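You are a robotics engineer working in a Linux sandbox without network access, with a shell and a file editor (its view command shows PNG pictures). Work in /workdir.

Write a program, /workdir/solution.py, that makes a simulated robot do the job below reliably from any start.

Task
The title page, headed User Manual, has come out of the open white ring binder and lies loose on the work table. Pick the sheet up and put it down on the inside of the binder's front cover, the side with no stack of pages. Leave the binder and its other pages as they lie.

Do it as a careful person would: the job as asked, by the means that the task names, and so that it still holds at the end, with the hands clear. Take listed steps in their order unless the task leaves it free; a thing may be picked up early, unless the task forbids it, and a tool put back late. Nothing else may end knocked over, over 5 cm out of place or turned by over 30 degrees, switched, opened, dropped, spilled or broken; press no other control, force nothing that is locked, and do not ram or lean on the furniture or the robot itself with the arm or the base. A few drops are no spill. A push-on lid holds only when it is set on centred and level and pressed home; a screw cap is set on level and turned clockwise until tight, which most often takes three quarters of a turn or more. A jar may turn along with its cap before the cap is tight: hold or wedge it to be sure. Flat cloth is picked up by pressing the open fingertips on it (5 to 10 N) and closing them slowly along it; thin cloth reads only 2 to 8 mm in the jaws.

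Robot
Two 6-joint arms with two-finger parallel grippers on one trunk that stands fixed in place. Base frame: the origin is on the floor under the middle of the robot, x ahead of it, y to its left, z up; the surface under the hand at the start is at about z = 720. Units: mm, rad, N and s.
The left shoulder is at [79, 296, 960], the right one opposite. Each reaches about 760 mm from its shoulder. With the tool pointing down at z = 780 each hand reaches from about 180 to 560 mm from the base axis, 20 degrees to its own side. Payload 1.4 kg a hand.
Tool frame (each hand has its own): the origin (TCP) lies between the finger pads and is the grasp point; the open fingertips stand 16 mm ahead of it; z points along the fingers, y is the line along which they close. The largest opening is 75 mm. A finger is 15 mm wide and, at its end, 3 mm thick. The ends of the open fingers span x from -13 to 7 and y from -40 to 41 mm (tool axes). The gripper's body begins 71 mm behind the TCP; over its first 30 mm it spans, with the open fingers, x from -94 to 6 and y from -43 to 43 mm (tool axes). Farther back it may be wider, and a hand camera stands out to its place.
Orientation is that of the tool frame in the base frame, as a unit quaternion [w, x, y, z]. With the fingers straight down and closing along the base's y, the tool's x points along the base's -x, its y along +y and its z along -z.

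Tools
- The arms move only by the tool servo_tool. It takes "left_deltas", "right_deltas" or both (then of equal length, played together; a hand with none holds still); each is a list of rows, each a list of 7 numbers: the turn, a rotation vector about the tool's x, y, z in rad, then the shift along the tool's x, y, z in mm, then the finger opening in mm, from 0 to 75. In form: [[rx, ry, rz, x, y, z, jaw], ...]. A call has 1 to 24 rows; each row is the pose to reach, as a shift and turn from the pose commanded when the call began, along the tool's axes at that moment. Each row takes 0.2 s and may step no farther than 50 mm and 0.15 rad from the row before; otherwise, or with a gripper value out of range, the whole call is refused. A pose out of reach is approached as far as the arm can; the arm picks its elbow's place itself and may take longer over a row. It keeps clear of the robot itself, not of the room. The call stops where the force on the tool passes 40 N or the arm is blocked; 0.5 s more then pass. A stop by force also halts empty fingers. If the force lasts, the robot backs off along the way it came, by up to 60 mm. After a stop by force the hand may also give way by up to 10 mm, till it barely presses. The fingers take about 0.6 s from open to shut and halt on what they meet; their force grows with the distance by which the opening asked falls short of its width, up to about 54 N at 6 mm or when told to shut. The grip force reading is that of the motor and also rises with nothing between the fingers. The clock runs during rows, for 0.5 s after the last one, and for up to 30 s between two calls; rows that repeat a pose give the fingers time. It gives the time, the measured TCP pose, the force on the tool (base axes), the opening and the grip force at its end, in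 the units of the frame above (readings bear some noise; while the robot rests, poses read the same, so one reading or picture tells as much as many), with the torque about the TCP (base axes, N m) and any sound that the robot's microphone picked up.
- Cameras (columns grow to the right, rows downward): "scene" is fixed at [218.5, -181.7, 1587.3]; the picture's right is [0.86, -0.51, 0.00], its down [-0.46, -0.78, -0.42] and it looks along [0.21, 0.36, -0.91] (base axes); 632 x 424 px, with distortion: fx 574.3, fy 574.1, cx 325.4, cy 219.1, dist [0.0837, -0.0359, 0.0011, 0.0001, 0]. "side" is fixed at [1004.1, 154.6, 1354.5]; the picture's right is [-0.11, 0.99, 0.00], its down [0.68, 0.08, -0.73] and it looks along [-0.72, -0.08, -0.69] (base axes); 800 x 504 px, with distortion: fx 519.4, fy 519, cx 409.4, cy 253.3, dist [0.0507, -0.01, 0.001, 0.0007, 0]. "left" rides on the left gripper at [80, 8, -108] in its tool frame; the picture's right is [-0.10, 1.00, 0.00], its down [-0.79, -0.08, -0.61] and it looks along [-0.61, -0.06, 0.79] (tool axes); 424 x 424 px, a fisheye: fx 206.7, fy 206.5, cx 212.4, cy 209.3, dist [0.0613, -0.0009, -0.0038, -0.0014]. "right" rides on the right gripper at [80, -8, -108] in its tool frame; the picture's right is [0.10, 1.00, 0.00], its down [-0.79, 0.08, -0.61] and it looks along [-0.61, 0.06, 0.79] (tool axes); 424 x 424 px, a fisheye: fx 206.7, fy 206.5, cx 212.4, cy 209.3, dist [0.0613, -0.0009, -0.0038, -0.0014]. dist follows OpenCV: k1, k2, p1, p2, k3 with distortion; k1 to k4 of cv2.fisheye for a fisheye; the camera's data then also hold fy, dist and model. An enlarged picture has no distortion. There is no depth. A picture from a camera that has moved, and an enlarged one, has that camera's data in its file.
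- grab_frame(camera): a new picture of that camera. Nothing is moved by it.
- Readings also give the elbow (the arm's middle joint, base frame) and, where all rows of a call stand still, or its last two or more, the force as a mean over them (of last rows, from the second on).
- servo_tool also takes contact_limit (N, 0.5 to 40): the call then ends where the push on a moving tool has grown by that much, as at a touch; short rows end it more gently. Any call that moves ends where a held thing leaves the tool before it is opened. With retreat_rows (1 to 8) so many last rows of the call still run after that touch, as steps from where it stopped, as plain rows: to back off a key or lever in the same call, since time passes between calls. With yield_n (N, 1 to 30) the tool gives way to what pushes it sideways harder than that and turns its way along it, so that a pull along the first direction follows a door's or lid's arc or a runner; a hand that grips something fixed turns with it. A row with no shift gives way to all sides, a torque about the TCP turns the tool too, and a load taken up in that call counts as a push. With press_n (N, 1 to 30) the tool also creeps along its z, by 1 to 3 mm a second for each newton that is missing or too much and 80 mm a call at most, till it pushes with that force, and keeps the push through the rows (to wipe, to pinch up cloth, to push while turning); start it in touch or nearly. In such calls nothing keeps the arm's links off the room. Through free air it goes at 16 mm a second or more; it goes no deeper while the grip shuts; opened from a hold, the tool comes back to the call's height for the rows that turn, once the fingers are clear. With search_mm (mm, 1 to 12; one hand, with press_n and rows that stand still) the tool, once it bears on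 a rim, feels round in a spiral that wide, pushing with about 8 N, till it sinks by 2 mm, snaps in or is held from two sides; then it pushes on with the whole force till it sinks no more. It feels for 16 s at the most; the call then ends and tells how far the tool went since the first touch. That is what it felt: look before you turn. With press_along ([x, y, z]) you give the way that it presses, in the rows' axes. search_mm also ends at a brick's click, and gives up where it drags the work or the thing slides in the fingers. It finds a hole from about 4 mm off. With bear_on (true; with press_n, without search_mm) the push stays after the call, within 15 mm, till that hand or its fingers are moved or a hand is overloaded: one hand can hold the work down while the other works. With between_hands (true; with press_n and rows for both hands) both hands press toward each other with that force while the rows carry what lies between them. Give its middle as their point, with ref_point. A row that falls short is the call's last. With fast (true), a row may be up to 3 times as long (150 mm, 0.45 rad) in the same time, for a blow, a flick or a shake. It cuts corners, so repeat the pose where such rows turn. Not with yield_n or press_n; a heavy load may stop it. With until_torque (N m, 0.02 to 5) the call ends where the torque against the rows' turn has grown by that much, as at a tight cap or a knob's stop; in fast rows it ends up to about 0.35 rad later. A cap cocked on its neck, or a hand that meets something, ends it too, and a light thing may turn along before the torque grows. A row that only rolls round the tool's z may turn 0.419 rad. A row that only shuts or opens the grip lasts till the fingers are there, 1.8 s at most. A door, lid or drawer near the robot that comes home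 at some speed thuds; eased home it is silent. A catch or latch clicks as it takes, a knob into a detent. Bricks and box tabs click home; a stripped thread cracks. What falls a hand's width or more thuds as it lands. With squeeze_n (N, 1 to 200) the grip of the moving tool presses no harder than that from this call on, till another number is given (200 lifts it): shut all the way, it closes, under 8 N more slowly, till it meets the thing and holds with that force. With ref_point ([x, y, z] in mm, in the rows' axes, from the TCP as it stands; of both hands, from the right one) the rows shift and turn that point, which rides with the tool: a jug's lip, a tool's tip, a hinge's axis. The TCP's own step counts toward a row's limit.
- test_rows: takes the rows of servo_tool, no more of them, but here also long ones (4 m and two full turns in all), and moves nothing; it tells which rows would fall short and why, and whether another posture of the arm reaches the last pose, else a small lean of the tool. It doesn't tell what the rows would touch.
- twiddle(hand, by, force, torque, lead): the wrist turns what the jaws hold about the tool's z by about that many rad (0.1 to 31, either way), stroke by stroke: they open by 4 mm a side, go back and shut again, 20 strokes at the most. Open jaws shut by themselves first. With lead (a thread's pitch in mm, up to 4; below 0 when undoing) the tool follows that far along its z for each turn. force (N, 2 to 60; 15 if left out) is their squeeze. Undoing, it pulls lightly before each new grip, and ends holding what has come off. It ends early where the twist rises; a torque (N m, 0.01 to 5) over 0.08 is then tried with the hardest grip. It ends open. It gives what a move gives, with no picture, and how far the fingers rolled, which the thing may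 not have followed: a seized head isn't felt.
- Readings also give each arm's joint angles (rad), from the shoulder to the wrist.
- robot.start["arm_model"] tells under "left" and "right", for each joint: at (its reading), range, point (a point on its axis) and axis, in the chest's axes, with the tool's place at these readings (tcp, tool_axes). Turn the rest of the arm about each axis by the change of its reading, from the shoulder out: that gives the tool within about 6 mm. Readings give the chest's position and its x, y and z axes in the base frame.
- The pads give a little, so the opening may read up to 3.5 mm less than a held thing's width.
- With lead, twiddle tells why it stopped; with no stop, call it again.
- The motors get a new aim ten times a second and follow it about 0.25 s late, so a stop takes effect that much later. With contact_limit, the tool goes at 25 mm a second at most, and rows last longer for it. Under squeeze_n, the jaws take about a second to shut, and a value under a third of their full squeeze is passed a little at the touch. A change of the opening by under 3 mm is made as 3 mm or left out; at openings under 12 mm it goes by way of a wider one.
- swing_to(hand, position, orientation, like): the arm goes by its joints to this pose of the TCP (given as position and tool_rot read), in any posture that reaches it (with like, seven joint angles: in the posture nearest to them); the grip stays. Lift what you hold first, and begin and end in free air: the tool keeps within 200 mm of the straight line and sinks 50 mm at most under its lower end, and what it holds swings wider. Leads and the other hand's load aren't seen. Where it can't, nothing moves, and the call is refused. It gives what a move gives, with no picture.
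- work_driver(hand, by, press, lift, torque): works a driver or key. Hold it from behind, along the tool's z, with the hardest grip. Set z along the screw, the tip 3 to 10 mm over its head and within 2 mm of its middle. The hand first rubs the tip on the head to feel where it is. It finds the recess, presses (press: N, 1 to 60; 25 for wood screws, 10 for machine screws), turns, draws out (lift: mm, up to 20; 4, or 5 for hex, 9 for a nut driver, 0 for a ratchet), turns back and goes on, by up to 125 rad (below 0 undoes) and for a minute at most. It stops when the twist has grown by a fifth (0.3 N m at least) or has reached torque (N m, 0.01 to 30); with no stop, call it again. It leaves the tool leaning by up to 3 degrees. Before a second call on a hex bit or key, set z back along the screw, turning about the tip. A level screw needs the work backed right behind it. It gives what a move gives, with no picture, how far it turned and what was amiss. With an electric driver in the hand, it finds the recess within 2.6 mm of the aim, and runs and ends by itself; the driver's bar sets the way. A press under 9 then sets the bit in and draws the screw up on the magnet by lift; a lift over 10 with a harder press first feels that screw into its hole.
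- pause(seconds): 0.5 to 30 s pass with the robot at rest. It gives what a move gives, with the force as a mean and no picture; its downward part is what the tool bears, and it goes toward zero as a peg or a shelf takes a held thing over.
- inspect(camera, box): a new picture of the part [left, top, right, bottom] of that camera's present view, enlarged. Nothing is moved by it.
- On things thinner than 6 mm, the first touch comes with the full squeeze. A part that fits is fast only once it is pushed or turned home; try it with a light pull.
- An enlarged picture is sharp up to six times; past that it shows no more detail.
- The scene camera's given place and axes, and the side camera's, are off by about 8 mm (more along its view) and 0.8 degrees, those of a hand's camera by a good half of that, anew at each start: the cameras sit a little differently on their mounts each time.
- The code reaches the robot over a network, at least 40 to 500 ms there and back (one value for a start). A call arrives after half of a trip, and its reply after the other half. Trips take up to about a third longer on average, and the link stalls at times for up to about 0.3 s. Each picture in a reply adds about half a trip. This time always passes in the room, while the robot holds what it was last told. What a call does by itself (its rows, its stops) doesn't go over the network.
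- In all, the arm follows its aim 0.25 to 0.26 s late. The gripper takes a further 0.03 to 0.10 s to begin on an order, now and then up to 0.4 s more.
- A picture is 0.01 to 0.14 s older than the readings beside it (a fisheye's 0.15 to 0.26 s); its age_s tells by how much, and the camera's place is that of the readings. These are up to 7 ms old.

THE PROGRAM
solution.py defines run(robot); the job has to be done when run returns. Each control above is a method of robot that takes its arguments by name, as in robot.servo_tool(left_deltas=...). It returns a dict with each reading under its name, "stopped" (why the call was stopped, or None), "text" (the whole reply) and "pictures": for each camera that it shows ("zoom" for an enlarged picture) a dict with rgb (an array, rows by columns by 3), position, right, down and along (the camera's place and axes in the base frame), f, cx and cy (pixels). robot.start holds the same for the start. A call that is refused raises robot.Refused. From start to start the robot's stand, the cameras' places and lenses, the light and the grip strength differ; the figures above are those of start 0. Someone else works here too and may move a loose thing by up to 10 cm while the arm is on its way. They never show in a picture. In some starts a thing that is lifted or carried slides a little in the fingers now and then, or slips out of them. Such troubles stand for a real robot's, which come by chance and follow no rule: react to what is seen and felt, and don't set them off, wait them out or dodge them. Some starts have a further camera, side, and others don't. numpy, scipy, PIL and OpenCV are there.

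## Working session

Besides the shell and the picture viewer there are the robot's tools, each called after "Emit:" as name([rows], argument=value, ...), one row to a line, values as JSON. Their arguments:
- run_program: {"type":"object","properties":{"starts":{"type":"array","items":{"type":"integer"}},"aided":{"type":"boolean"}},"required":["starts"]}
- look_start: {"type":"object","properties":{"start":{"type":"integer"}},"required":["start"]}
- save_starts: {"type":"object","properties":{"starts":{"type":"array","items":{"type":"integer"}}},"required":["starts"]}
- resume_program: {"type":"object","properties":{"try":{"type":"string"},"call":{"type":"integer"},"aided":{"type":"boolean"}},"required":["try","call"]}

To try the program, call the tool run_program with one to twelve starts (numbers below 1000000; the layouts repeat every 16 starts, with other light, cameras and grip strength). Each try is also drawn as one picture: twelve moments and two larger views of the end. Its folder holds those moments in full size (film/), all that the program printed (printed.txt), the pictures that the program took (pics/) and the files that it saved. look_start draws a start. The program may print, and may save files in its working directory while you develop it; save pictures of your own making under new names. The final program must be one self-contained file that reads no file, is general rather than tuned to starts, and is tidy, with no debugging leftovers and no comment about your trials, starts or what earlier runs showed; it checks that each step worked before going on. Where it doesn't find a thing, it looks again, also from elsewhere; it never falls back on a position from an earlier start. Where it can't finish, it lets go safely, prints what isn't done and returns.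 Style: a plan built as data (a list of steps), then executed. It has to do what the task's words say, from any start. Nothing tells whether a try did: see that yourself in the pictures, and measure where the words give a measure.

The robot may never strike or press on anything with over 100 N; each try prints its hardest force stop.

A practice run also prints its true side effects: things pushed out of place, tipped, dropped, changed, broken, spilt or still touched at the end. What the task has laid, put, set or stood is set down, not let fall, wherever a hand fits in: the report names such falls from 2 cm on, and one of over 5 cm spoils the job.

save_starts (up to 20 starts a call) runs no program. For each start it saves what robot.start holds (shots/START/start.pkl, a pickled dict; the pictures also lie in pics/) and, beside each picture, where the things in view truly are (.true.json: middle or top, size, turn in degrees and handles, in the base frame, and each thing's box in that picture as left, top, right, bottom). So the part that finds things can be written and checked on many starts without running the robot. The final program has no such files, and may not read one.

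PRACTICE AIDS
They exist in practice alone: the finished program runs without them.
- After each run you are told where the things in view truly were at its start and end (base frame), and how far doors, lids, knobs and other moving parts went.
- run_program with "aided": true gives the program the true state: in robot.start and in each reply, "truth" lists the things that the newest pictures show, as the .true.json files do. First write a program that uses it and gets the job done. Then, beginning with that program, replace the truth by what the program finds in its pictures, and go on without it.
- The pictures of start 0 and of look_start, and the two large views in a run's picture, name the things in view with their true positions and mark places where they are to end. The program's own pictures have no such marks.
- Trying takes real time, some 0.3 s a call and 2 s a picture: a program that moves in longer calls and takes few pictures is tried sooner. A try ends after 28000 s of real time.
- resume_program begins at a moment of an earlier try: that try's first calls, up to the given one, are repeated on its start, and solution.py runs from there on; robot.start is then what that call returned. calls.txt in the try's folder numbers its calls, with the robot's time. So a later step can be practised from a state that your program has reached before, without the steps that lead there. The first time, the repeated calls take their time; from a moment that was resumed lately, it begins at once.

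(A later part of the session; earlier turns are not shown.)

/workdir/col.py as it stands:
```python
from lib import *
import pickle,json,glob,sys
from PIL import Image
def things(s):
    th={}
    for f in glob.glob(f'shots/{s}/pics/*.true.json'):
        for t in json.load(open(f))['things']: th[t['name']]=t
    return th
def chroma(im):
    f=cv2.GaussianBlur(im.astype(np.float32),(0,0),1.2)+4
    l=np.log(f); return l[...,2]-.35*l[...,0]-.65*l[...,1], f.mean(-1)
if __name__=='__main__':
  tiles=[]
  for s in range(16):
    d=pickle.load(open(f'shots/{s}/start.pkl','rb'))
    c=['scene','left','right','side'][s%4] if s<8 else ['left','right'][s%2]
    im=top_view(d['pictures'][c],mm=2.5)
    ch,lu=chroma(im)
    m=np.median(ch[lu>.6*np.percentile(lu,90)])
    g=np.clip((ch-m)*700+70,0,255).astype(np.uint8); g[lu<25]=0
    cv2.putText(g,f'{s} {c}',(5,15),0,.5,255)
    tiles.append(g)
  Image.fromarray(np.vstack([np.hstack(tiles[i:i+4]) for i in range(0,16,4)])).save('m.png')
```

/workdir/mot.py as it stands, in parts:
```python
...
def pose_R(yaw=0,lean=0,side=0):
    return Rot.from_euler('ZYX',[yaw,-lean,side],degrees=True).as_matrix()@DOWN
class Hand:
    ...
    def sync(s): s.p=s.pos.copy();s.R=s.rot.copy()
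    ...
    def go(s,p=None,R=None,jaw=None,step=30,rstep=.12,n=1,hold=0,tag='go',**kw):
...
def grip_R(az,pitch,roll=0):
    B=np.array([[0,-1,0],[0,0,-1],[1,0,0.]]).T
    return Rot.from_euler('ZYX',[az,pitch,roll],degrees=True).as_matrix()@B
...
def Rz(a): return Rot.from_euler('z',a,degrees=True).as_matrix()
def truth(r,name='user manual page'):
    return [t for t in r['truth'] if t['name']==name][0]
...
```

View /workdir/m.png

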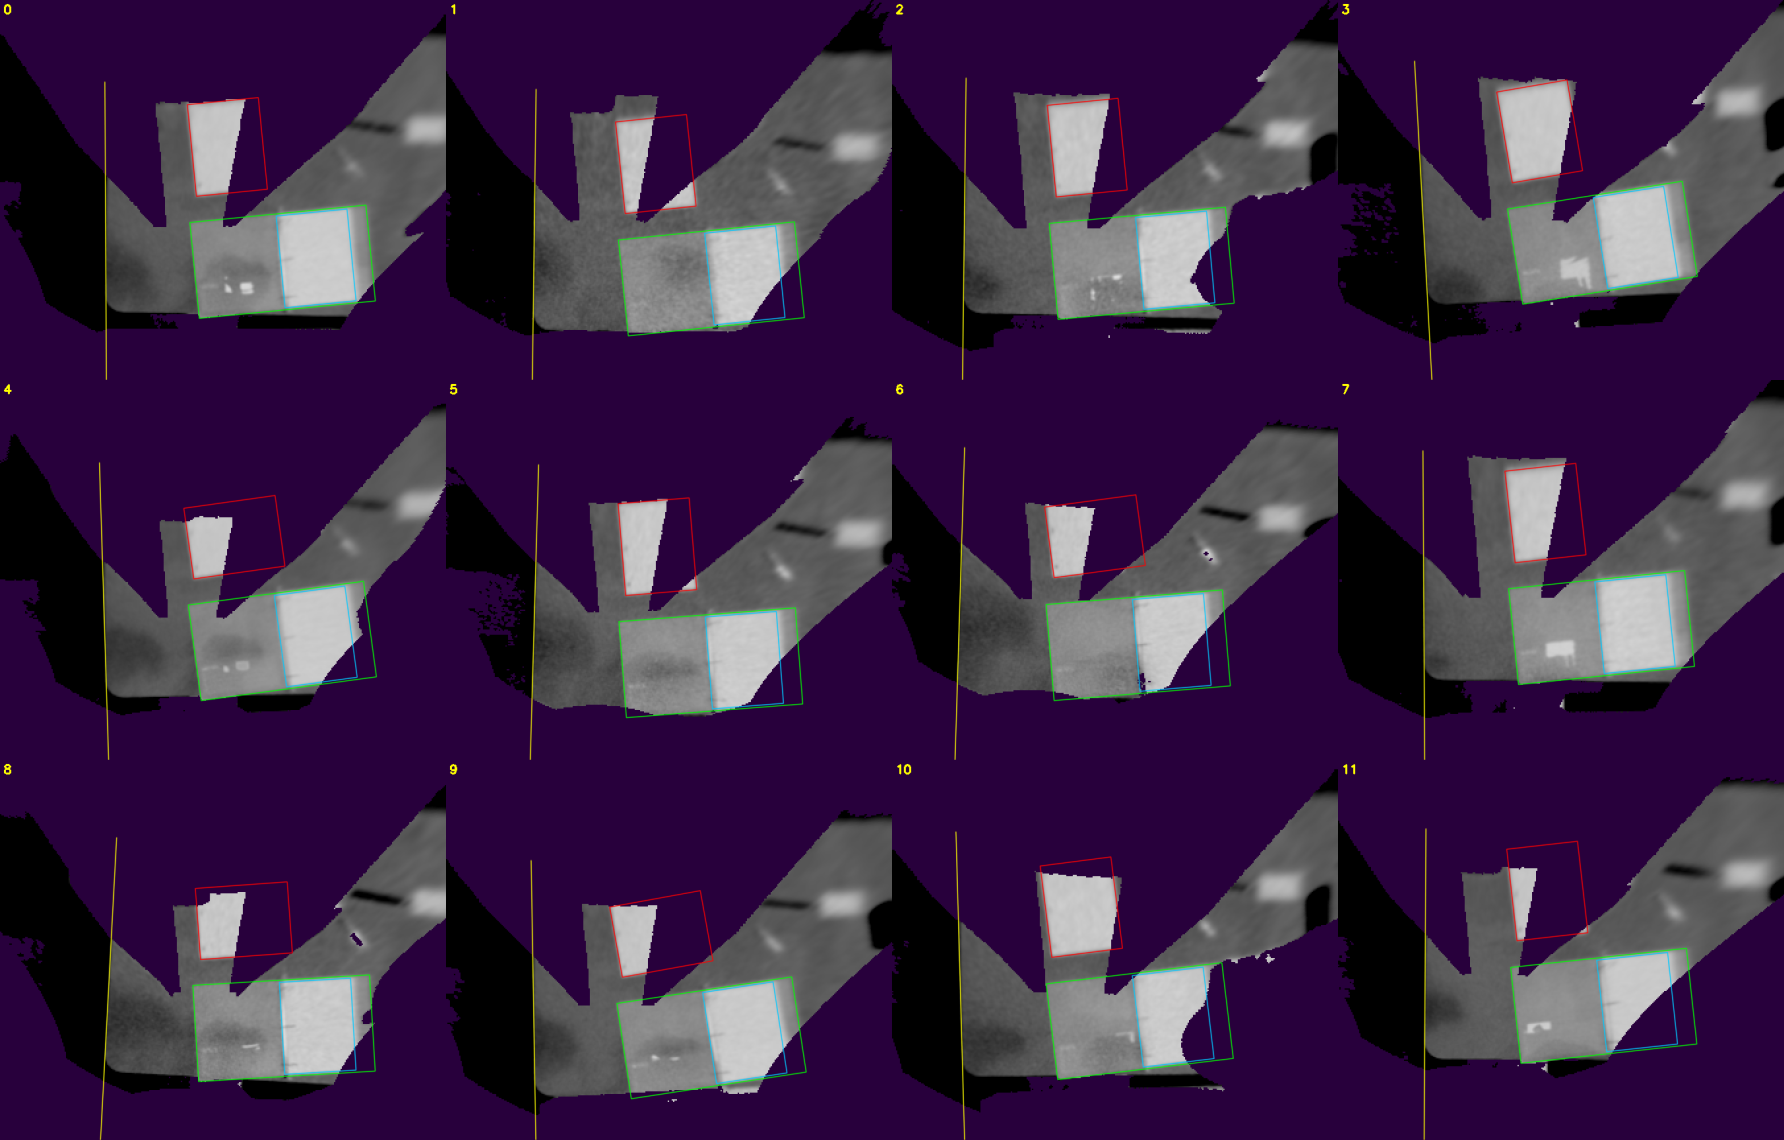

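```bash
cd /workdir; cat > exp.py <<'E'
def notes(r):
    import re
    return [l for l in r['text'].split('\n') if not re.match(r'(left_|right_|chest |time_s)[\w ]*:',l)], [k for k in r if not k.startswith(('left_','right_','chest'))]
def run(robot):
    C=np.array(truth(robot.start)['own_corners'])
    Rh=Hand(robot,'right'); Rh.go([250,-420,980],tag='park')
    L=Hand(robot,'left')
    def row(p,R): return [*map(float,Rot.from_matrix(L.R.T@R).as_rotvec()),*map(float,L.R.T@(np.array(p)-L.p)),0.]
    for rows in ([row([400,200,900],pose_R(0,10))],[row([400,200,900],pose_R(0,10)),row([800,200,740],pose_R(0,10)),row([400,200,900],pose_R(0,10))],[row([200,150,740],pose_R(0,0))]):
        r=robot.test_rows(left_deltas=rows); print('TEST',r['text'],{k:v for k,v in r.items() if k not in ('text','truth')})
    r=L.go([450,250,950],pose_R(0,10),jaw=0); 
    r=L.go([700,250,950],pose_R(0,10)); print(notes(r),r['stopped'])
    L.sync()
    u=(C[2]-C[1]);u/=np.linalg.norm(u);v=np.array([-u[1],u[0],0])
    tip=C[0]+u*130-v*50
    R=grip_R(-8,32)
    g=tip-R[:,2]*16
    L.go(g+[-60,0,120],R,jaw=0,tag='above')
    L.go(g+[0,0,25],tag='low')
    for k in (0,-10,-20,-30):
        L.go(g+[0,0,k],step=4,tag='touch')
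    robot.grab_frame(camera='left');robot.grab_frame(camera='side')
    L.go(L.p+[-100,200,0],Rz(30)@R,step=12,tag='drag')
    L.go(L.p+[0,0,70],step=8,tag='up')
E
cat lib.py mot.py exp.py > solution.py
```

```text
(no output)
```

Emit:
run_program(starts=[3], aided=true)

```text
start 3: the program ran to its end; ended at 25 s after 16 calls; force stops 0; side effects: none; picture: runs/007_start3/film.png
truly, at the start (base frame, mm): user manual page middle [751.0, 168.0, 720.0], its own corners [[602.0, 253.0, 720.0], [624.0, 38.0, 720.0], [901.0, 67.0, 720.0], [879.0, 282.0, 720.0]], 100% lying open; open front cover of the binder top [388.0, 118.0, 723.0], turned 96.0 degrees; ring lever middle [254.0, -21.0, 731.0], turned to -0.0 degrees (shut 0.0, open 40.0); binder ring half middle [401.0, -17.0, 743.0], turned to -0.0 degrees (shut 0.0, open 20.0); binder ring half middle [399.0, 4.0, 743.0], turned to -0.0 degrees (shut 0.0, open 20.0); binder front cover middle [387.0, 136.0, 721.0], turned to 0.0 degrees (shut 97.0, open 0.0); ring binder middle [400.0, -6.0, 724.0], turned 96.0 degrees; important information page middle [409.0, -108.0, 727.0], its own corners [[261.0, -21.0, 732.0], [281.0, -236.0, 725.0], [559.0, -211.0, 725.0], [539.0, 4.0, 732.0]], 100% lying open; setting up page middle [411.0, -107.0, 726.0], its own corners [[262.0, -22.0, 731.0], [283.0, -237.0, 725.0], [561.0, -209.0, 725.0], [540.0, 6.0, 731.0]], 100% lying open; spare parts page middle [411.0, -107.0, 725.0], its own corners [[262.0, -22.0, 730.0], [284.0, -237.0, 724.0], [562.0, -208.0, 724.0], [540.0, 7.0, 730.0]], 100% lying open; binder back cover middle [414.0, -149.0, 721.0], turned to 0.0 degrees (shut 97.0, open 0.0); ring lever middle [547.0, 8.0, 731.0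], turned to -0.0 degrees (shut 0.0, open 40.0)
truly, at the end (base frame, mm): user manual page middle [670.0, 359.0, 720.0], its own corners [[504.0, 403.0, 720.0], [581.0, 201.0, 720.0], [842.0, 301.0, 720.0], [764.0, 502.0, 720.0]], 100% lying open; open front cover of the binder top [388.0, 118.0, 723.0], turned 96.0 degrees; binder front cover middle [387.0, 136.0, 721.0], turned to 0.0 degrees (shut 97.0, open 0.0); ring lever middle [547.0, 8.0, 731.0], turned to -0.0 degrees (shut 0.0, open 40.0); binder back cover middle [414.0, -149.0, 721.0], turned to 0.0 degrees (shut 97.0, open 0.0); eraser middle [550.0, -550.0, 726.0], turned 90.0 degrees; important information page middle [409.0, -108.0, 727.0], its own corners [[261.0, -21.0, 732.0], [281.0, -236.0, 725.0], [559.0, -211.0, 725.0], [539.0, 4.0, 732.0]], 100% lying open; setting up page middle [411.0, -107.0, 726.0], its own corners [[262.0, -22.0, 731.0], [283.0, -237.0, 725.0], [561.0, -209.0, 725.0], [540.0, 6.0, 731.0]], 100% lying open; spare parts page middle [411.0, -107.0, 725.0], its own corners [[262.0, -22.0, 730.0], [284.0, -237.0, 724.0], [562.0, -208.0, 724.0], [540.0, 7.0, 730.0]], 100% lying open
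truly, parts that move: ring lever turns from 0 (shut) to 40 (open) degrees: -0 at the start, -0 to -0 on the way, -0 at the end; binder ring half turns from 0 (shut) to 20 (open) degrees: -0 at the start, -0 to -0 on the way, -0 at the end; binder ring half turns from 0 (shut) to 20 (open) degrees: -0 at the start, -0 to -0 on the way, -0 at the end; binder front cover turns from 97 (shut) to 0 (open) degrees: 0 at the start, 0 to 0 on the way, 0 at the end; binder back cover turns from 97 (shut) to 0 (open) degrees: 0 at the start, 0 to 0 on the way, 0 at the end; ring lever turns from 0 (shut) to 40 (open) degrees: -0 at the start, -0 to -0 on the way, -0 at the end; ring lever turns from 0 (shut) to 40 (open) degrees: -0 at the start, -0 to -0 on the way, -0 at the end; pen button slides from 0 (shut) to 6 (open) mm: -0 at the start, -0 to -0 on the way, -0 at the end
.7 848.5] pos=[660.  220.3 847.2] rerr=[ 0.4  0.2 -0.6] F=[-2.1  0.1  2.3] gap=0.0 gf=37.3 q=[0.033, 0.822, 0.0, 1.695, -0.38, 1.477, 1.503] stop=None
     page [751.0, 168.0, 720.0] [[602.0, 253.0, 720.0], [624.0, 38.0, 720.0], [901.0, 67.0, 720.0], [879.0, 282.0, 720.0]] 721.0 1.0 {}
low: t=11.4 cmd=[723.1 218.7 753.5] pos=[716.8 219.  750. ] rerr=[ 0.4 -0.  -0.5] F=[-10.4   0.6   6. ] gap=0.0 gf=37.7 q=[0.033, 1.251, 0.0, 1.272, -0.391, 1.477, 1.504] stop=None
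     page [751.0, 168.0, 720.0] [[602.0, 253.0, 720.0], [624.0, 38.0, 720.0], [901.0, 67.0, 720.0], [879.0, 282.0, 720.0]] 721.0 1.0 {}
touch: t=13.4 cmd=[723.1 218.7 728.5] pos=[720.2 219.3 728.8] rerr=[ 0.4 -0.2 -0.5] F=[-6.2 -0.3  4.8] gap=0.0 gf=36.8 q=[0.033, 1.326, 0.0, 1.215, -0.412, 1.477, 1.504] stop=None
     page [753.0, 168.0, 720.0] [[606.0, 255.0, 720.0], [625.0, 40.0, 720.0], [903.0, 64.0, 720.0], [883.0, 280.0, 720.0]] 721.0 1.0 {}
touch: t=14.6 cmd=[723.1 218.7 718.5] pos=[725.  219.7 728.2] rerr=[ 0.2 -1.6 -0.5] F=[-4.9  0.1  4.6] gap=0.0 gf=37.5 q=[0.031, 1.349, 0.0, 1.189, -0.433, 1.475, 1.504] stop=None
     page [758.0, 166.0, 720.0] [[612.0, 257.0, 720.0], [626.0, 42.0, 720.0], [905.0, 60.0, 720.0], [890.0, 276.0, 720.0]] 721.0 1.0 {}
touch: t=15.9 cmd=[723.1 218.7 708.5] pos=[730.9 219.2 727.3] rerr=[ 0.2 -3.3 -0.4] F=[-6.  -0.1  6.1] gap=0.0 gf=37.0 q=[0.031, 1.379, 0.0, 1.154, -0.457, 1.475, 1.506] stop=None
     page [763.0, 165.0, 720.0] [[620.0, 260.0, 720.0], [628.0, 44.0, 720.0], [907.0, 55.0, 720.0], [898.0, 271.0, 720.0]] 721.0 1.0 {}
touch: t=17.2 cmd=[723.1 218.7 698.5] pos=[734.  218.9 726.3] rerr=[-0.1 -4.9 -0.5] F=[-4.9 -0.3  6. ] gap=0.0 gf=37.2 q=[0.031, 1.403, 0.0, 1.138, -0.494, 1.473, 1.51] stop=None
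     page [766.0, 164.0, 720.0] [[624.0, 261.0, 720.0], [629.0, 45.0, 720.0], [908.0, 51.0, 720.0], [903.0, 267.0, 720.0]] 721.0 1.0 {}
drag: t=22.0 cmd=[623.1 418.7 698.5] pos=[640.3 415.  724.4] rerr=[ 0.2 -6.1 -1.5] F=[ 4.6 -2.1  0.9] gap=0.0 gf=37.1 q=[-0.246, 1.19, 0.0, 1.758, -0.918, 1.653, 1.653] stop=None
     page [687.0, 352.0, 720.0] [[525.0, 409.0, 720.0], [585.0, 202.0, 720.0], [853.0, 279.0, 720.0], [793.0, 487.0, 720.0]] 721.0 1.0 {}
up: t=24.5 cmd=[623.1 418.7 768.5] pos=[617.8 417.9 756.4] rerr=[-0.3  0.6 -0.5] F=[ 3.4  1.4 -4.1] gap=0.0 gf=37.2 q=[-0.257, 0.983, 0.0, 1.887, -0.726, 1.672, 1.635] stop=None
     page [670.0, 359.0, 720.0] [[504.0, 403.0, 720.0], [581.0, 201.0, 720.0], [842.0, 301.0, 720.0], [764.0, 502.0, 720.0]] 721.0 1.0 {}
```

```bash
cd /workdir; d=$(ls -d runs/*_start3|tail -1); head -16 $d/printed.txt | grep -v '     page' | cut -c1-700
```

```text
park: t=3.0 cmd=[ 250. -420.  980.] pos=[ 248.3 -417.9  981.9] rerr=[-0.3  0.5 -0.1] F=[-4.3  3.2 -2.1] gap=74.9 gf=0.1 q=[-0.469, -0.037, 0.0, 1.855, 1.332, 1.573, -0.466] stop=None
TEST every row is in reach {'stopped': None, 'every row is in reach': '', 'pictures': {}}
TEST left hand would fall short: row 2, 3 (row 2: the arm can't take that pose from this posture; short by 245.0 mm and 0.0 rad; another posture of the arm reaches the last pose) {'stopped': None, 'left hand would fall short': "row 2, 3 (row 2: the arm can't take that pose from this posture; short by 245.0 mm and 0.0 rad; another posture of the arm reaches the last pose)", 'pictures': {}}
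TEST left hand would fall short: row 1 (row 1: the arm would meet the robot's body; short by 18.0 mm and 0.0 rad; no clear posture reaches the last pose from here; it does with the tool turned by [0.0, 0.262, 0.0] rad about the base axes) {'stopped': None, 'left hand would fall short': "row 1 (row 1: the arm would meet the robot's body; short by 18.0 mm and 0.0 rad; no clear posture reaches the last pose from here; it does with the tool turned by [0.0, 0.262, 0.0] rad about the base axes)", 'pictures': {}}
go: t=5.1 cmd=[450. 250. 950.] pos=[448.  248.4 950.9] rerr=[-0.2  0.5  0.2] F=[-7.7  0.1 -2.2] gap=0.0 gf=37.2 q=[0.126, 0.483, 0.0, 1.321, 1.171, 1.587, 0.126] stop=None
go: t=6.5 cmd=[700. 250. 950.] pos=[535.  247.8 956.1] rerr=[-0.2 -0.9  0.2] F=[ 3.1 -1.1  2.6] gap=0.0 gf=37.0 q=[0.105, 1.018, 0.0, 0.379, 1.557, 1.587, 0.108] stop=None
(['left hand out of reach, approached as far as the arm can: row 4 (row 4: joint 4 at its end (1 is at the shoulder); short by 29.0 mm and 0.0 rad)', "left joints allow a turn about the tool's z of: [2.094, -1.92]"], ['stopped', 'text', 'time_s', 'left hand out of reach, approached as far as the arm can', "left joints allow a turn about the tool's z of", 'truth', 'pictures']) None
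above: t=9.9 cmd=[663.1 218.7 848.5] pos=[660.  220.3 847.2] rerr=[ 0.4  0.2 -0.6] F=[-2.1  0.1  2.3] gap=0.0 gf=37.3 q=[0.033, 0.822, 0.0, 1.695, -0.38, 1.477, 1.503] stop=None
low: t=11.4 cmd=[723.1 218.7 753.5] pos=[716.8 219.  750. ] rerr=[ 0.4 -0.  -0.5] F=[-10.4   0.6   6. ] gap=0.0 gf=37.7 q=[0.033, 1.251, 0.0, 1.272, -0.391, 1.477, 1.504] stop=None
touch: t=13.4 cmd=[723.1 218.7 728.5] pos=[720.2 219.3 728.8] rerr=[ 0.4 -0.2 -0.5] F=[-6.2 -0.3  4.8] gap=0.0 gf=36.8 q=[0.033, 1.326, 0.0, 1.215, -0.412, 1.477, 1.504] stop=None
```

```bash
cd /workdir && ls && cat vision.py
```

```text
col.py
col2.py
exp.py
ik1.py
ik2.py
ik3.py
lib.py
m.png
m_scene0.png
m_scene1.png
m_side0.png
m_side1.png
mont.py
mot.py
pics
runs
shots
solution.py
start0
summ.py
tv.png
vision.py
vt.py
import cv2
import numpy as np
from scipy.optimize import least_squares
from scipy.spatial.transform import Rotation

TABLE_Z = 720.0
COVER_Z = TABLE_Z + 3.0
STACK_Z = TABLE_Z + 7.0
SHEET = np.array([139.5, 108.0])      # half length and half width of a page
BINDER = np.array([146.0, 268.0])     # half length and half width of the open binder
STACK_OFFSET = -102.0                 # from the spine to the middle of the pages
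UP = np.array([0.0, 0.0, 1.0])


def turn_z(angle):
    return Rotation.from_rotvec(UP * angle).as_matrix()


def wrap(angle, period=2 * np.pi):
    return (angle + period / 2) % period - period / 2


def to_local(pose, xy):
    """Points of the table plane in the frame of a pose (x, y, heading)."""
    return (np.asarray(xy) - pose[:2]) @ turn_z(pose[2])[:2, :2]


def to_base(pose, local):
    return np.asarray(local) @ turn_z(pose[2])[:2, :2].T + pose[:2]


def outside(local, half):
    """How far points lie outside a centred rectangle (negative within it)."""
    return np.max(np.abs(local) - half, axis=-1)


def hand_pose(reply, side):
    w, x, y, z = reply[side + "_tool_rot"]
    return (np.array(reply[side + "_position"], float),
            Rotation.from_quat([x, y, z, w]).as_matrix())


class View:
    """A picture of the left hand's camera, read as tones: table 0, cover about 0.5, paper 1."""

    CELL = 4.0
    GRID = np.stack(np.meshgrid(np.arange(0, 1152, CELL), np.arange(-552, 800, CELL),
                                indexing="ij"), -1)

    def __init__(self, picture, reply):
        self.camera = picture
        self.axes = np.array([picture["right"], picture["down"], picture["along"]], float)
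        self.origin = np.array(picture["position"], float)
        self.pivot = hand_pose(reply, "left")[0]
        self.error = np.zeros(3)
        rgb = cv2.GaussianBlur(picture["rgb"].astype(np.float32), (0, 0), 0.8) + 4
        blue = (np.log(rgb) @ np.float32([-0.35, -0.65, 1.0])).astype(np.float32)
        light = rgb.mean(-1)
        self.rays = self._pixel_rays(blue.shape)
        self.clear = (self.rays @ self.axes[2] > np.cos(1.12)) & ~self._robot_mask(reply)
        top_light, top_clear = self.from_above(light), self.from_above(self.clear) > 0.99
        bright = np.percentile(top_light[top_clear], 90)
        lit = self.from_above(cv2.GaussianBlur(blue, (0, 0), 2))[top_clear & (top_light > 0.7 * bright)]
        table = np.median(lit[lit < np.percentile(lit, 20) + 0.025])
        paper = lit[lit > table + 0.09]
        span = np.clip(np.median(paper) - table, 0.095, 0.15) if paper.size > 300 else 0.125
        self.tone = ((blue - table) / span).astype(np.float32)
        self.lit = light > 0.3 * bright

    def _stretch(self, angle):
        k = self.camera["dist"]
        s = angle * angle
        return 1 + s * (k[0] + s * (k[1] + s * (k[2] + s * k[3])))

    def _pixel_rays(self, shape):
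        cam = self.camera
        rows, cols = np.indices(shape)
        x, y = (cols - cam["cx"]) / cam["f"], (rows - cam["cy"]) / cam["fy"]
        radius = np.hypot(x, y) + 1e-9
        angle = radius
        for _ in range(6):
            angle = radius / self._stretch(angle)
        scale = np.sin(angle) / radius
        return np.stack([x * scale, y * scale, np.cos(angle)], -1) @ self.axes

    def _pixels(self, directions):
        cam = self.camera
        x, y, z = np.moveaxis(directions @ self.axes.T, -1, 0)
        radius = np.hypot(x, y) + 1e-9
        angle = np.minimum(np.arctan2(radius, z), 1.6)
        scale = angle * self._stretch(angle) / radius
        return np.stack([cam["cx"] + cam["f"] * x * scale,
                         cam["cy"] + cam["fy"] * y * scale], -1).astype(np.float32)

    def _robot_mask(self, reply):
        """Pixels that show this hand's fingers and body, or the other arm."""
        mask = np.zeros(self.rays.shape[:2], np.uint8)
        position, axes = hand_pose(reply, "left")
        half = reply["left_finger_gap"] / 2
        outlines = [[(0, s * (half - 6), 24), (0, s * (half + 6), 24), (0, s * (half + 27), -48),
                     (0, s * (half + 28), -110), (-90, s * (half - 6), -71)] for s in (-1, 1)]
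        outlines.append([(0, y, z) for y in (-52, 52) for z in (-62, -110, -220)])
        for outline in outlines:
            corners = self._pixels(position + np.array(outline) @ axes.T - self.origin)
            cv2.fillConvexPoly(mask, cv2.convexHull(corners.astype(np.int32)), 1)
        position, axes = hand_pose(reply, "right")
        elbow = np.array(reply["right_elbow"], float)
        wrist = position + axes @ [-44, 0, -240]
        for point in np.vstack([np.linspace(position - 50 * axes[:, 2], wrist, 6),
                                np.linspace(wrist, elbow, 6), position + axes @ [50, 0, -108]]):
            offset = point - self.origin
            mask[self.rays @ offset > np.sqrt(max(offset @ offset - 75.0 ** 2, 0))] = 1
        return mask > 0

    def _corrected(self, error):
        """The camera's place and its turn, given the hand's error (two tilts and a height)."""
        turn = Rotation.from_rotvec([error[0], error[1], 0]).as_matrix()
        return self.pivot + turn @ (self.origin - self.pivot) + UP * error[2], turn

    def from_above(self, image):
        origin, turn = self._corrected(self.error)
        points = np.dstack([self.GRID, np.full(self.GRID.shape[:2], TABLE_Z)])
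        return cv2.remap(image.astype(np.float32), self._pixels((points - origin) @ turn),
                         None, cv2.INTER_LINEAR)

    def tones_from_above(self):
        """The tone of each cell of the table plane, and whether it is seen."""
        tone = self.from_above(cv2.GaussianBlur(self.tone, (0, 0), 1.2))
        return tone, self.from_above(self.clear & self.lit) > 0.99

    def on_plane(self, rays, error):
        """A function that tells where these rays meet a given height."""
        origin, turn = self._corrected(error)
        rays = rays @ turn.T
        slope = rays[:, :2] / np.maximum(-rays[:, 2:], 0.05)
        return lambda z: origin[:2] + slope * (origin[2] - z)


def best_match(layers, reach, headings, allowed=None):
    """The pose at which shapes best agree with their evidence; layers: (evidence, shape)."""
    steps = np.arange(-reach, reach + 1, View.CELL)
    patch = np.stack(np.meshgrid(steps, steps, indexing="ij"), -1)
    best_score, best_pose = -np.inf, None
    for heading in headings:
        local = to_local(np.array([0, 0, heading]), patch)
        score = sum(cv2.filter2D(np.float32(evidence), -1, np.float32(shape(local)),
                                 borderType=cv2.BORDER_CONSTANT) for evidence, shape in layers)
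        if allowed is not None:
            score = np.where(allowed, score, -np.inf)
        cell = np.unravel_index(np.argmax(score), score.shape)
        if score[cell] > best_score:
            best_score, best_pose = score[cell], np.append(View.GRID[cell], heading)
    return best_pose


def in_stack(local):
    return outside(local - [0, STACK_OFFSET], SHEET) < 0


def search_binder(view, last):
    """A coarse pose of the binder: its heading runs along the spine, the front cover lies left of it."""
    tone, seen = view.tones_from_above()
    paper = seen * np.clip((tone - 0.76) / 0.12, -1, 1)
    table = seen * np.clip((0.17 - tone) / 0.1, -1, 1)
    cover = -np.maximum(paper, table) if last is None else -table
    layers = [(paper, in_stack),
              (cover, lambda p: (outside(p, BINDER) < 0) & ~in_stack(p)),
              (table, lambda p: np.abs(outside(p, BINDER) - 20) < 20)]
    if last is None:
        return best_match(layers, 360, np.radians(np.arange(0, 360, 5)))
    return best_match(layers, 360, last[2] + np.radians(np.arange(-35, 36, 5)),
                      np.linalg.norm(View.GRID - last[:2], axis=-1) < 140)


def search_sheet(view, binder):
    """A coarse pose of the paper that the binder's own pages don't explain."""
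    tone, seen = view.tones_from_above()
    paper = seen * np.clip((tone - 0.76) / 0.12, -1, 1)
    pages = outside(to_local(binder, View.GRID) - [0, STACK_OFFSET], SHEET + 8) < 0
    paper = np.where(pages, -0.1, paper)
    layers = [(paper, lambda p: (outside(p, SHEET) < 0) - 1.0 * (np.abs(outside(p, SHEET) - 10) < 10))]
    return best_match(layers, 208, np.radians(np.arange(-90, 90, 4)))


def model_tone(at, binder, sheet, cover_tone, softness):
    """The tone that the pixels would have with the binder and the sheet at these poses."""
    def share(distance):
        return 0.5 - 0.5 * np.tanh(distance / softness)

    tone = cover_tone * share(outside(to_local(binder, at(COVER_Z)), BINDER))
    tone += (1 - tone) * share(outside(to_local(binder, at(STACK_Z)) - [0, STACK_OFFSET], SHEET))
    if sheet is not None:
        tone += (1 - tone) * share(outside(to_local(sheet, at(TABLE_Z + 1.5)), SHEET))
    return tone


def refine(view, binder, sheet, edge, softnesses):
    """Fits the poses and the camera's error to the picture's pixels."""
    usable = view.clear & view.lit & (view.rays[..., 2] < -0.3)
    usable[::2, ::2] = usable[1::2, 1::2] = False
    rays, tone = view.rays[usable], np.clip(view.tone[usable], -0.15, 1.3)
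    start = np.concatenate([[0, 0, 0, 0.45], binder, [] if sheet is None else sheet])
    slack = np.array([0.05, 0.05, 4, 0.1] + [40, 40, 0.2] * 2)[:start.size]
    values = np.concatenate([view.error, start[3:]])
    for softness in softnesses:
        at = view.on_plane(rays, values[:3])
        xy = at(TABLE_Z)
        local = to_local(values[4:7], xy)
        gaps = [outside(local, BINDER), outside(local - [0, STACK_OFFSET], SHEET)]
        if sheet is not None:
            gaps.append(outside(to_local(values[7:], xy), SHEET))
        near = (np.min(np.abs(gaps), axis=0) < 2.5 * softness + 6)
        near &= outside(local, [BINDER[0] + 20, 20]) > 0
        if edge is not None:
            near &= to_local(edge, xy)[:, 1] < 15
        chosen = np.flatnonzero(near)
        chosen = chosen[::1 + chosen.size // 7000]

        def residuals(v):
            model = model_tone(view.on_plane(rays[chosen], v[:3]), v[4:7],
                               None if sheet is None else v[7:], v[3], softness)
            return np.concatenate([model - tone[chosen], 0.25 * (v - start) / slack])

        values = least_squares(residuals, values, x_scale=slack, loss="soft_l1", f_scale=0.3,
                               max_nfev=12).x
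    view.error = values[:3]
    return values[4:7], None if sheet is None else values[7:]


def find_edge(view):
    """The table's left edge as a pose on it that heads along it, with the floor to its left."""
    tone, seen = view.tones_from_above()
    clear = view.from_above(view.clear) > 0.99
    top = seen & (tone > -0.6)
    floor = clear & ~top
    bare = top & (tone < 0.3)
    span = 5
    inner = np.all([np.roll(bare, k, 1) for k in range(span)], axis=0)
    outer = np.all([np.roll(floor, -k, 1) for k in range(1, 2 * span)], axis=0)
    points = View.GRID[inner & outer] + [0, View.CELL / 2]
    best = np.zeros(len(points), bool)
    for heading in np.radians(np.arange(-30, 30.1, 1.0)) if len(points) else []:
        across = to_local(np.array([0, 0, heading]), points)[:, 1]
        near = np.abs(across[:, None] - across) < 4
        most = near[np.argmax(near.sum(1))]
        best = most if most.sum() > best.sum() else best
    if best.sum() < 30:
        return None
    x, y = points[best].T
    return np.array([x.mean(), y.mean(), np.arctan(np.polyfit(x, y, 1)[0])])


def agreement(view, binder, sheet):
    """How much of the binder's and the sheet's outline is seen, and seen as the poses say."""
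    tone, seen = view.tones_from_above()
    local = to_local(binder, View.GRID)
    to_binder = outside(local, BINDER)
    to_pages = outside(local - [0, STACK_OFFSET], SHEET)
    to_sheet = outside(to_local(sheet, View.GRID), SHEET)

    def rate(region, good):
        count = (region & seen).sum()
        return count / max(region.sum(), 1), (region & seen & good).sum() / max(count, 1)

    return {"binder": rate((np.abs(to_binder) > 6) & (np.abs(to_binder) < 26) & (to_sheet > 6),
                           (tone > 0.17) == (to_binder < 0)),
            "sheet": rate((np.abs(to_sheet) > 6) & (np.abs(to_sheet) < 26) & (to_pages > 6),
                          (tone > 0.76) == (to_sheet < 0))}
```

```bash
cd /workdir && cat mot.py && cat exp.py && cat ik3.py && cat vt.py && cat mont.py
```

```text
def quat_R(q): return Rot.from_quat([q[1],q[2],q[3],q[0]]).as_matrix()
def R_quat(R):
    q=Rot.from_matrix(R).as_quat(); return [float(q[3]),float(q[0]),float(q[1]),float(q[2])]
DOWN=np.diag([-1.,1,-1])
def pose_R(yaw=0,lean=0,side=0):
    return Rot.from_euler('ZYX',[yaw,-lean,side],degrees=True).as_matrix()@DOWN
class Hand:
    def __init__(s,robot,name):
        s.robot=robot;s.n=name;s.last=robot.start;s.jaw=75.;s.sync()
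    def sync(s): s.p=s.pos.copy();s.R=s.rot.copy()
    pos=property(lambda s:np.array(s.last[s.n+'_position'],float))
    rot=property(lambda s:quat_R(s.last[s.n+'_tool_rot']))
    force=property(lambda s:np.array(s.last[s.n+'_force'],float))
    def show(s,tag):
        r=s.last
        print(f"{tag}: t={r['time_s']} cmd={s.p.round(1)} pos={s.pos} rerr={np.degrees(Rot.from_matrix(s.rot@s.R.T).as_rotvec()).round(1)} F={s.force} gap={r[s.n+'_finger_gap']} gf={r[s.n+'_gripper_force']} q={r[s.n+'_joint angles']} stop={r['stopped']}")
        for t in r.get('truth',{}) if isinstance(r.get('truth'),list) else r.get('truth',{}).get('things',[]):
            if t['name']=='user manual page': print('     page',t['centre'],t['own_corners'],t['top_z'],t['lies_open'],{k:v for k,v in t.items() if k not in('name','centre','own_corners','corners','top_z','lies_open','box')})
    def go(s,p=None,R=None,jaw=None,step=30,rstep=.12,n=1,hold=0,tag='go',**kw):
        p=s.p if p is None else np.array(p,float);R=s.R if R is None else R;jaw=s.jaw if jaw is None else jaw
        rv=Rot.from_matrix(s.R.T@R).as_rotvec();d=p-s.p
        n=max(n,int(np.ceil(np.linalg.norm(d)/step)),int(np.ceil(np.linalg.norm(rv)/rstep)))
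        p0,R0,j0=s.p.copy(),s.R.copy(),s.jaw
        fr=[(i+1)/n for i in range(n)]+[1.]*hold
        for k in range(0,len(fr),24):
            rows=[]
            for f in fr[k:k+24]:
                Rf=R0@Rot.from_rotvec(rv*f).as_matrix();pf=p0+d*f;jf=j0+(jaw-j0)*f
                rows.append([*map(float,Rot.from_matrix(s.R.T@Rf).as_rotvec()),*map(float,s.R.T@(pf-s.p)),float(jf)])
            s.last=s.robot.servo_tool(**{s.n+'_deltas':rows},**kw)
            s.p,s.R,s.jaw=pf,Rf,jf
            extra=[l for l in s.last['text'].split('\n') if not l.startswith(('left','right','chest','time_s'))]
            if extra: print('   NOTE',extra)
            if s.last['stopped']: break
        s.show(tag)
        return s.last
def grip_R(az,pitch,roll=0):
    B=np.array([[0,-1,0],[0,0,-1],[1,0,0.]]).T
    return Rot.from_euler('ZYX',[az,pitch,roll],degrees=True).as_matrix()@B
def side_R(yaw,tilt,psi):
    return Rot.from_euler('z',yaw,degrees=True).as_matrix()@Rot.from_euler('x',-(90-tilt),degrees=True).as_matrix()@DOWN@Rot.from_euler('y',psi,degrees=True).as_matrix()
def Rz(a): return Rot.from_euler('z',a,degrees=True).as_matrix()
def truth(r,name='user manual page'):
    return [t for t in r['truth'] if t['name']==name][0]
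def zoom_at(robot,cam,P,half=90):
    u,v=project(robot.start['pictures'][cam],P)
    H,W=robot.start['pictures'][cam]['rgb'].shape[:2]
    u=min(max(u,half*1.3),W-half*1.3);v=min(max(v,half),H-half)
    return robot.inspect(camera=cam,box=[int(u-half*1.3),int(v-half),int(u+half*1.3),int(v+half)])
def notes(r):
    import re
    return [l for l in r['text'].split('\n') if not re.match(r'(left_|right_|chest |time_s)[\w ]*:',l)], [k for k in r if not k.startswith(('left_','right_','chest'))]
def run(robot):
    C=np.array(truth(robot.start)['own_corners'])
    Rh=Hand(robot,'right'); Rh.go([250,-420,980],tag='park')
    L=Hand(robot,'left')
    def row(p,R): return [*map(float,Rot.from_matrix(L.R.T@R).as_rotvec()),*map(float,L.R.T@(np.array(p)-L.p)),0.]
    for rows in ([row([400,200,900],pose_R(0,10))],[row([400,200,900],pose_R(0,10)),row([800,200,740],pose_R(0,10)),row([400,200,900],pose_R(0,10))],[row([200,150,740],pose_R(0,0))]):
        r=robot.test_rows(left_deltas=rows); print('TEST',r['text'],{k:v for k,v in r.items() if k not in ('text','truth')})
    r=L.go([450,250,950],pose_R(0,10),jaw=0); 
    r=L.go([700,250,950],pose_R(0,10)); print(notes(r),r['stopped'])
    L.sync()
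    u=(C[2]-C[1]);u/=np.linalg.norm(u);v=np.array([-u[1],u[0],0])
    tip=C[0]+u*130-v*50
    R=grip_R(-8,32)
    g=tip-R[:,2]*16
    L.go(g+[-60,0,120],R,jaw=0,tag='above')
    L.go(g+[0,0,25],tag='low')
    for k in (0,-10,-20,-30):
        L.go(g+[0,0,k],step=4,tag='touch')
    robot.grab_frame(camera='left');robot.grab_frame(camera='side')
    L.go(L.p+[-100,200,0],Rz(30)@R,step=12,tag='drag')
    L.go(L.p+[0,0,70],step=8,tag='up')
from lib import *
import pickle, itertools
exec(open('mot.py').read())
d=pickle.load(open('shots/0/start.pkl','rb'))
A=Arm(d['arm_model']['left'])
# closed-form check model
pt=A.pt+A.c
L1=np.linalg.norm(pt[3]-pt[1]);L2=np.linalg.norm(pt[4]-pt[3])
W0=pt[4]-np.array([0,0,74.]); 
p0,R0=A.fk(A.at); off=R0.T@(W0-p0)
def aik(p,R):
    W=p+R@off; r=W[:2]-[60,300]; az=np.arctan2(r[1],r[0]); rho=np.hypot(*r)-20
    B=Rot.from_euler('z',-az).as_matrix()@R
    z=B[:,2]; q5=np.pi/2+np.arcsin(z[1]); pit=np.arctan2(-z[2],z[0])
    a=np.array([rho-74*np.cos(pit),W[2]-960+74*np.sin(pit)]); D=np.linalg.norm(a)
    c=(D*D-L1*L1-L2*L2)/(2*L1*L2)
    if abs(c)>1: return None
    e=np.arccos(c); up=np.arctan2(a[1],a[0])+np.arctan2(L2*np.sin(e),L1+L2*np.cos(e))
    q1=A.at[1]+(np.arctan2(260.9,np.hypot(39.3,9))-up); q3=A.at[3]+e-(np.arctan2(260.9,np.hypot(39.3,9))+np.arctan2(6,252.1))
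    q4=pit-(q1+q3)+(A.at[1]+A.at[3]+A.at[4]-np.pi/2)
    n=np.array([-np.sin(pit),0,-np.cos(pit)])
    q6=np.arctan2(-B[:,1]@n,B[:,0]@n)
    return np.array([-az,q1,0,q3,q4,q5,q6])
lo=A.rng[:,0].copy();hi=A.rng[:,1].copy();lo[3]=.25
def mg(p,R):
    q=aik(np.array(p,float),R)
    if q is None: return -1
    return np.minimum(q-lo,hi-q)[A.idx].min()
if __name__=='__main__':
    for p,R in [([528,555,735],side_R(22,25,-30)),([312,235,741],side_R(6,25,-30))]:
        print(aik(np.array(p,float),R).round(2),A.ik(np.array(p,float),R,[-.5,1.2,0,1.2,.5,.5,0])[0].round(2))
    print('grasp: best x and margin, by y_edge')
    for ye in (575,525):
      for tilt in (20,30):
        for psi in (-5,-15,-25):
            s=''
            for a1 in (20,30,35,40,50):
                u=Rz(a1)[:,0];v=Rz(a1)[:,1];R=side_R(a1,tilt,psi)
                res=[]
                for x in range(380,560,20):
                    G=np.array([x,ye+45,735.])
                    res.append((min(mg(G-v*10,R),mg(G+v*25-u*20,R),mg(G+v*25-u*20+[0,0,70],R)),x))
                s+='  a%d: %.2f@%d'%(a1,*max(res))+' (%.2f@440)'%res[3][0]
            print(ye,tilt,psi,s)
    print('lay')
    u=Rz(6)[:,0];v=Rz(6)[:,1]
    for goal in ([288,118],[338,68],[338,168],[388,118]):
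        for psi in (-5,-15,-25):
            s=''
            for e in (0,20,40):
                free=np.array([*goal,723.])-v*96+u*e
                s+='   e%d: '%e+' '.join('%.2f'%mg(free+v*d+[0,0,h],side_R(6,t,psi)) for d,h,t in [(60,250,45),(105,180,45),(140,145,40),(175,100,32),(198,55,27),(206,12,25),(256,16,25)])
            print(goal,psi,s)
from vision import *
import pickle,json,glob,sys,time
from col import things
from PIL import Image
def draw(view,binder,sheet,edge,txt=''):
    tone,seen=view.tones_from_above()
    g=np.clip(tone*110+90,0,255).astype(np.uint8); im=np.dstack([g]*3); im[~seen]=(40,0,60)
    im=cv2.resize(im,None,fx=2,fy=2,interpolation=cv2.INTER_NEAREST)
    def px(p): q=(np.array(p)-View.GRID[0,0])/2+.5; return (q[...,::-1]*8).round().astype(np.int32)
    S=np.array([[1,1],[1,-1],[-1,-1],[-1,1]])
    if binder is not None:
        cv2.polylines(im,[px(to_base(binder,S*BINDER))],True,(0,255,0),1,cv2.LINE_AA,3)
        cv2.polylines(im,[px(to_base(binder,S*SHEET+[0,STACK_OFFSET]))],True,(0,200,255),1,cv2.LINE_AA,3)
    if sheet is not None: cv2.polylines(im,[px(to_base(sheet,S*SHEET))],True,(255,0,0),1,cv2.LINE_AA,3)
    if edge is not None: cv2.polylines(im,[px(to_base(edge,[[-500,0],[500,0]]))],False,(255,255,0),1,cv2.LINE_AA,3)
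    im=np.ascontiguousarray(im[::-1,::-1]); cv2.putText(im,txt,(5,20),0,.6,(255,255,0),2); return im
def tpose(t):
    C=np.array(t['own_corners'])[:,:2];a=(C[2]-C[1])+(C[3]-C[0]);return np.array([*C.mean(0),np.arctan2(a[1],a[0])])
if __name__=='__main__':
  tiles=[]
  for s in map(int,sys.argv[1:]):
    d=pickle.load(open(f'shots/{s}/start.pkl','rb')); th=things(s)
    t0=time.time()
    v=View(d['pictures']['left'],d)
    b=search_binder(v,None); b,_=refine(v,b,None,None,[14,6])
    sh=search_sheet(v,b); e=find_edge(v); b,sh=refine(v,b,sh,e,[10,5,3]); e=find_edge(v)
    ag=agreement(v,b,sh)
    tb=np.array([*th['ring binder']['centre'][:2],np.radians(5.6)]); ts=tpose(th['user manual page'])
    f=lambda p:f'({p[0]:5.1f} {p[1]:5.1f} {np.degrees(p[2]):5.1f})'
    rel=np.append(to_local(b,sh[:2])-to_local(tb,ts[:2]),sh[2]-b[2]-ts[2]+tb[2])
    print(s,'err',np.degrees(v.error[:2]).round(1),v.error[2].round(1),'B',f(b-tb),'S',f(sh-ts),'rel',f(rel),'edge',None if e is None else (round(-to_local(e,b[:2])[1]),round(np.degrees(e[2]-b[2]),1)),{k:np.round(x,2).tolist() for k,x in ag.items()},round(time.time()-t0,1))
    tiles.append(cv2.resize(draw(v,b,sh,e,str(s)),None,fx=.66,fy=.66,interpolation=cv2.INTER_AREA))
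  tiles=tiles[:12]
  while len(tiles)%4: tiles.append(tiles[0]*0)
  Image.fromarray(np.vstack([np.hstack(tiles[i:i+4]) for i in range(0,len(tiles),4)])).save('m.png')
import sys
from PIL import Image, ImageDraw
out,w,cols=sys.argv[1],int(sys.argv[2]),int(sys.argv[3]);fs=sys.argv[4:]
ims=[Image.open(f).convert('RGB') for f in fs]
ims=[i.resize((w,int(i.height*w/i.width)),Image.LANCZOS) for i in ims]
h=max(i.height for i in ims);rows=(len(ims)+cols-1)//cols
M=Image.new('RGB',(w*cols,h*rows))
for k,(i,f) in enumerate(zip(ims,fs)):
    ImageDraw.Draw(i).text((3,3),'/'.join(f.split('/')[-3:])[-40:],fill=(255,255,0))
    M.paste(i,(w*(k%cols),h*(k//cols)))
M.save(out)
```

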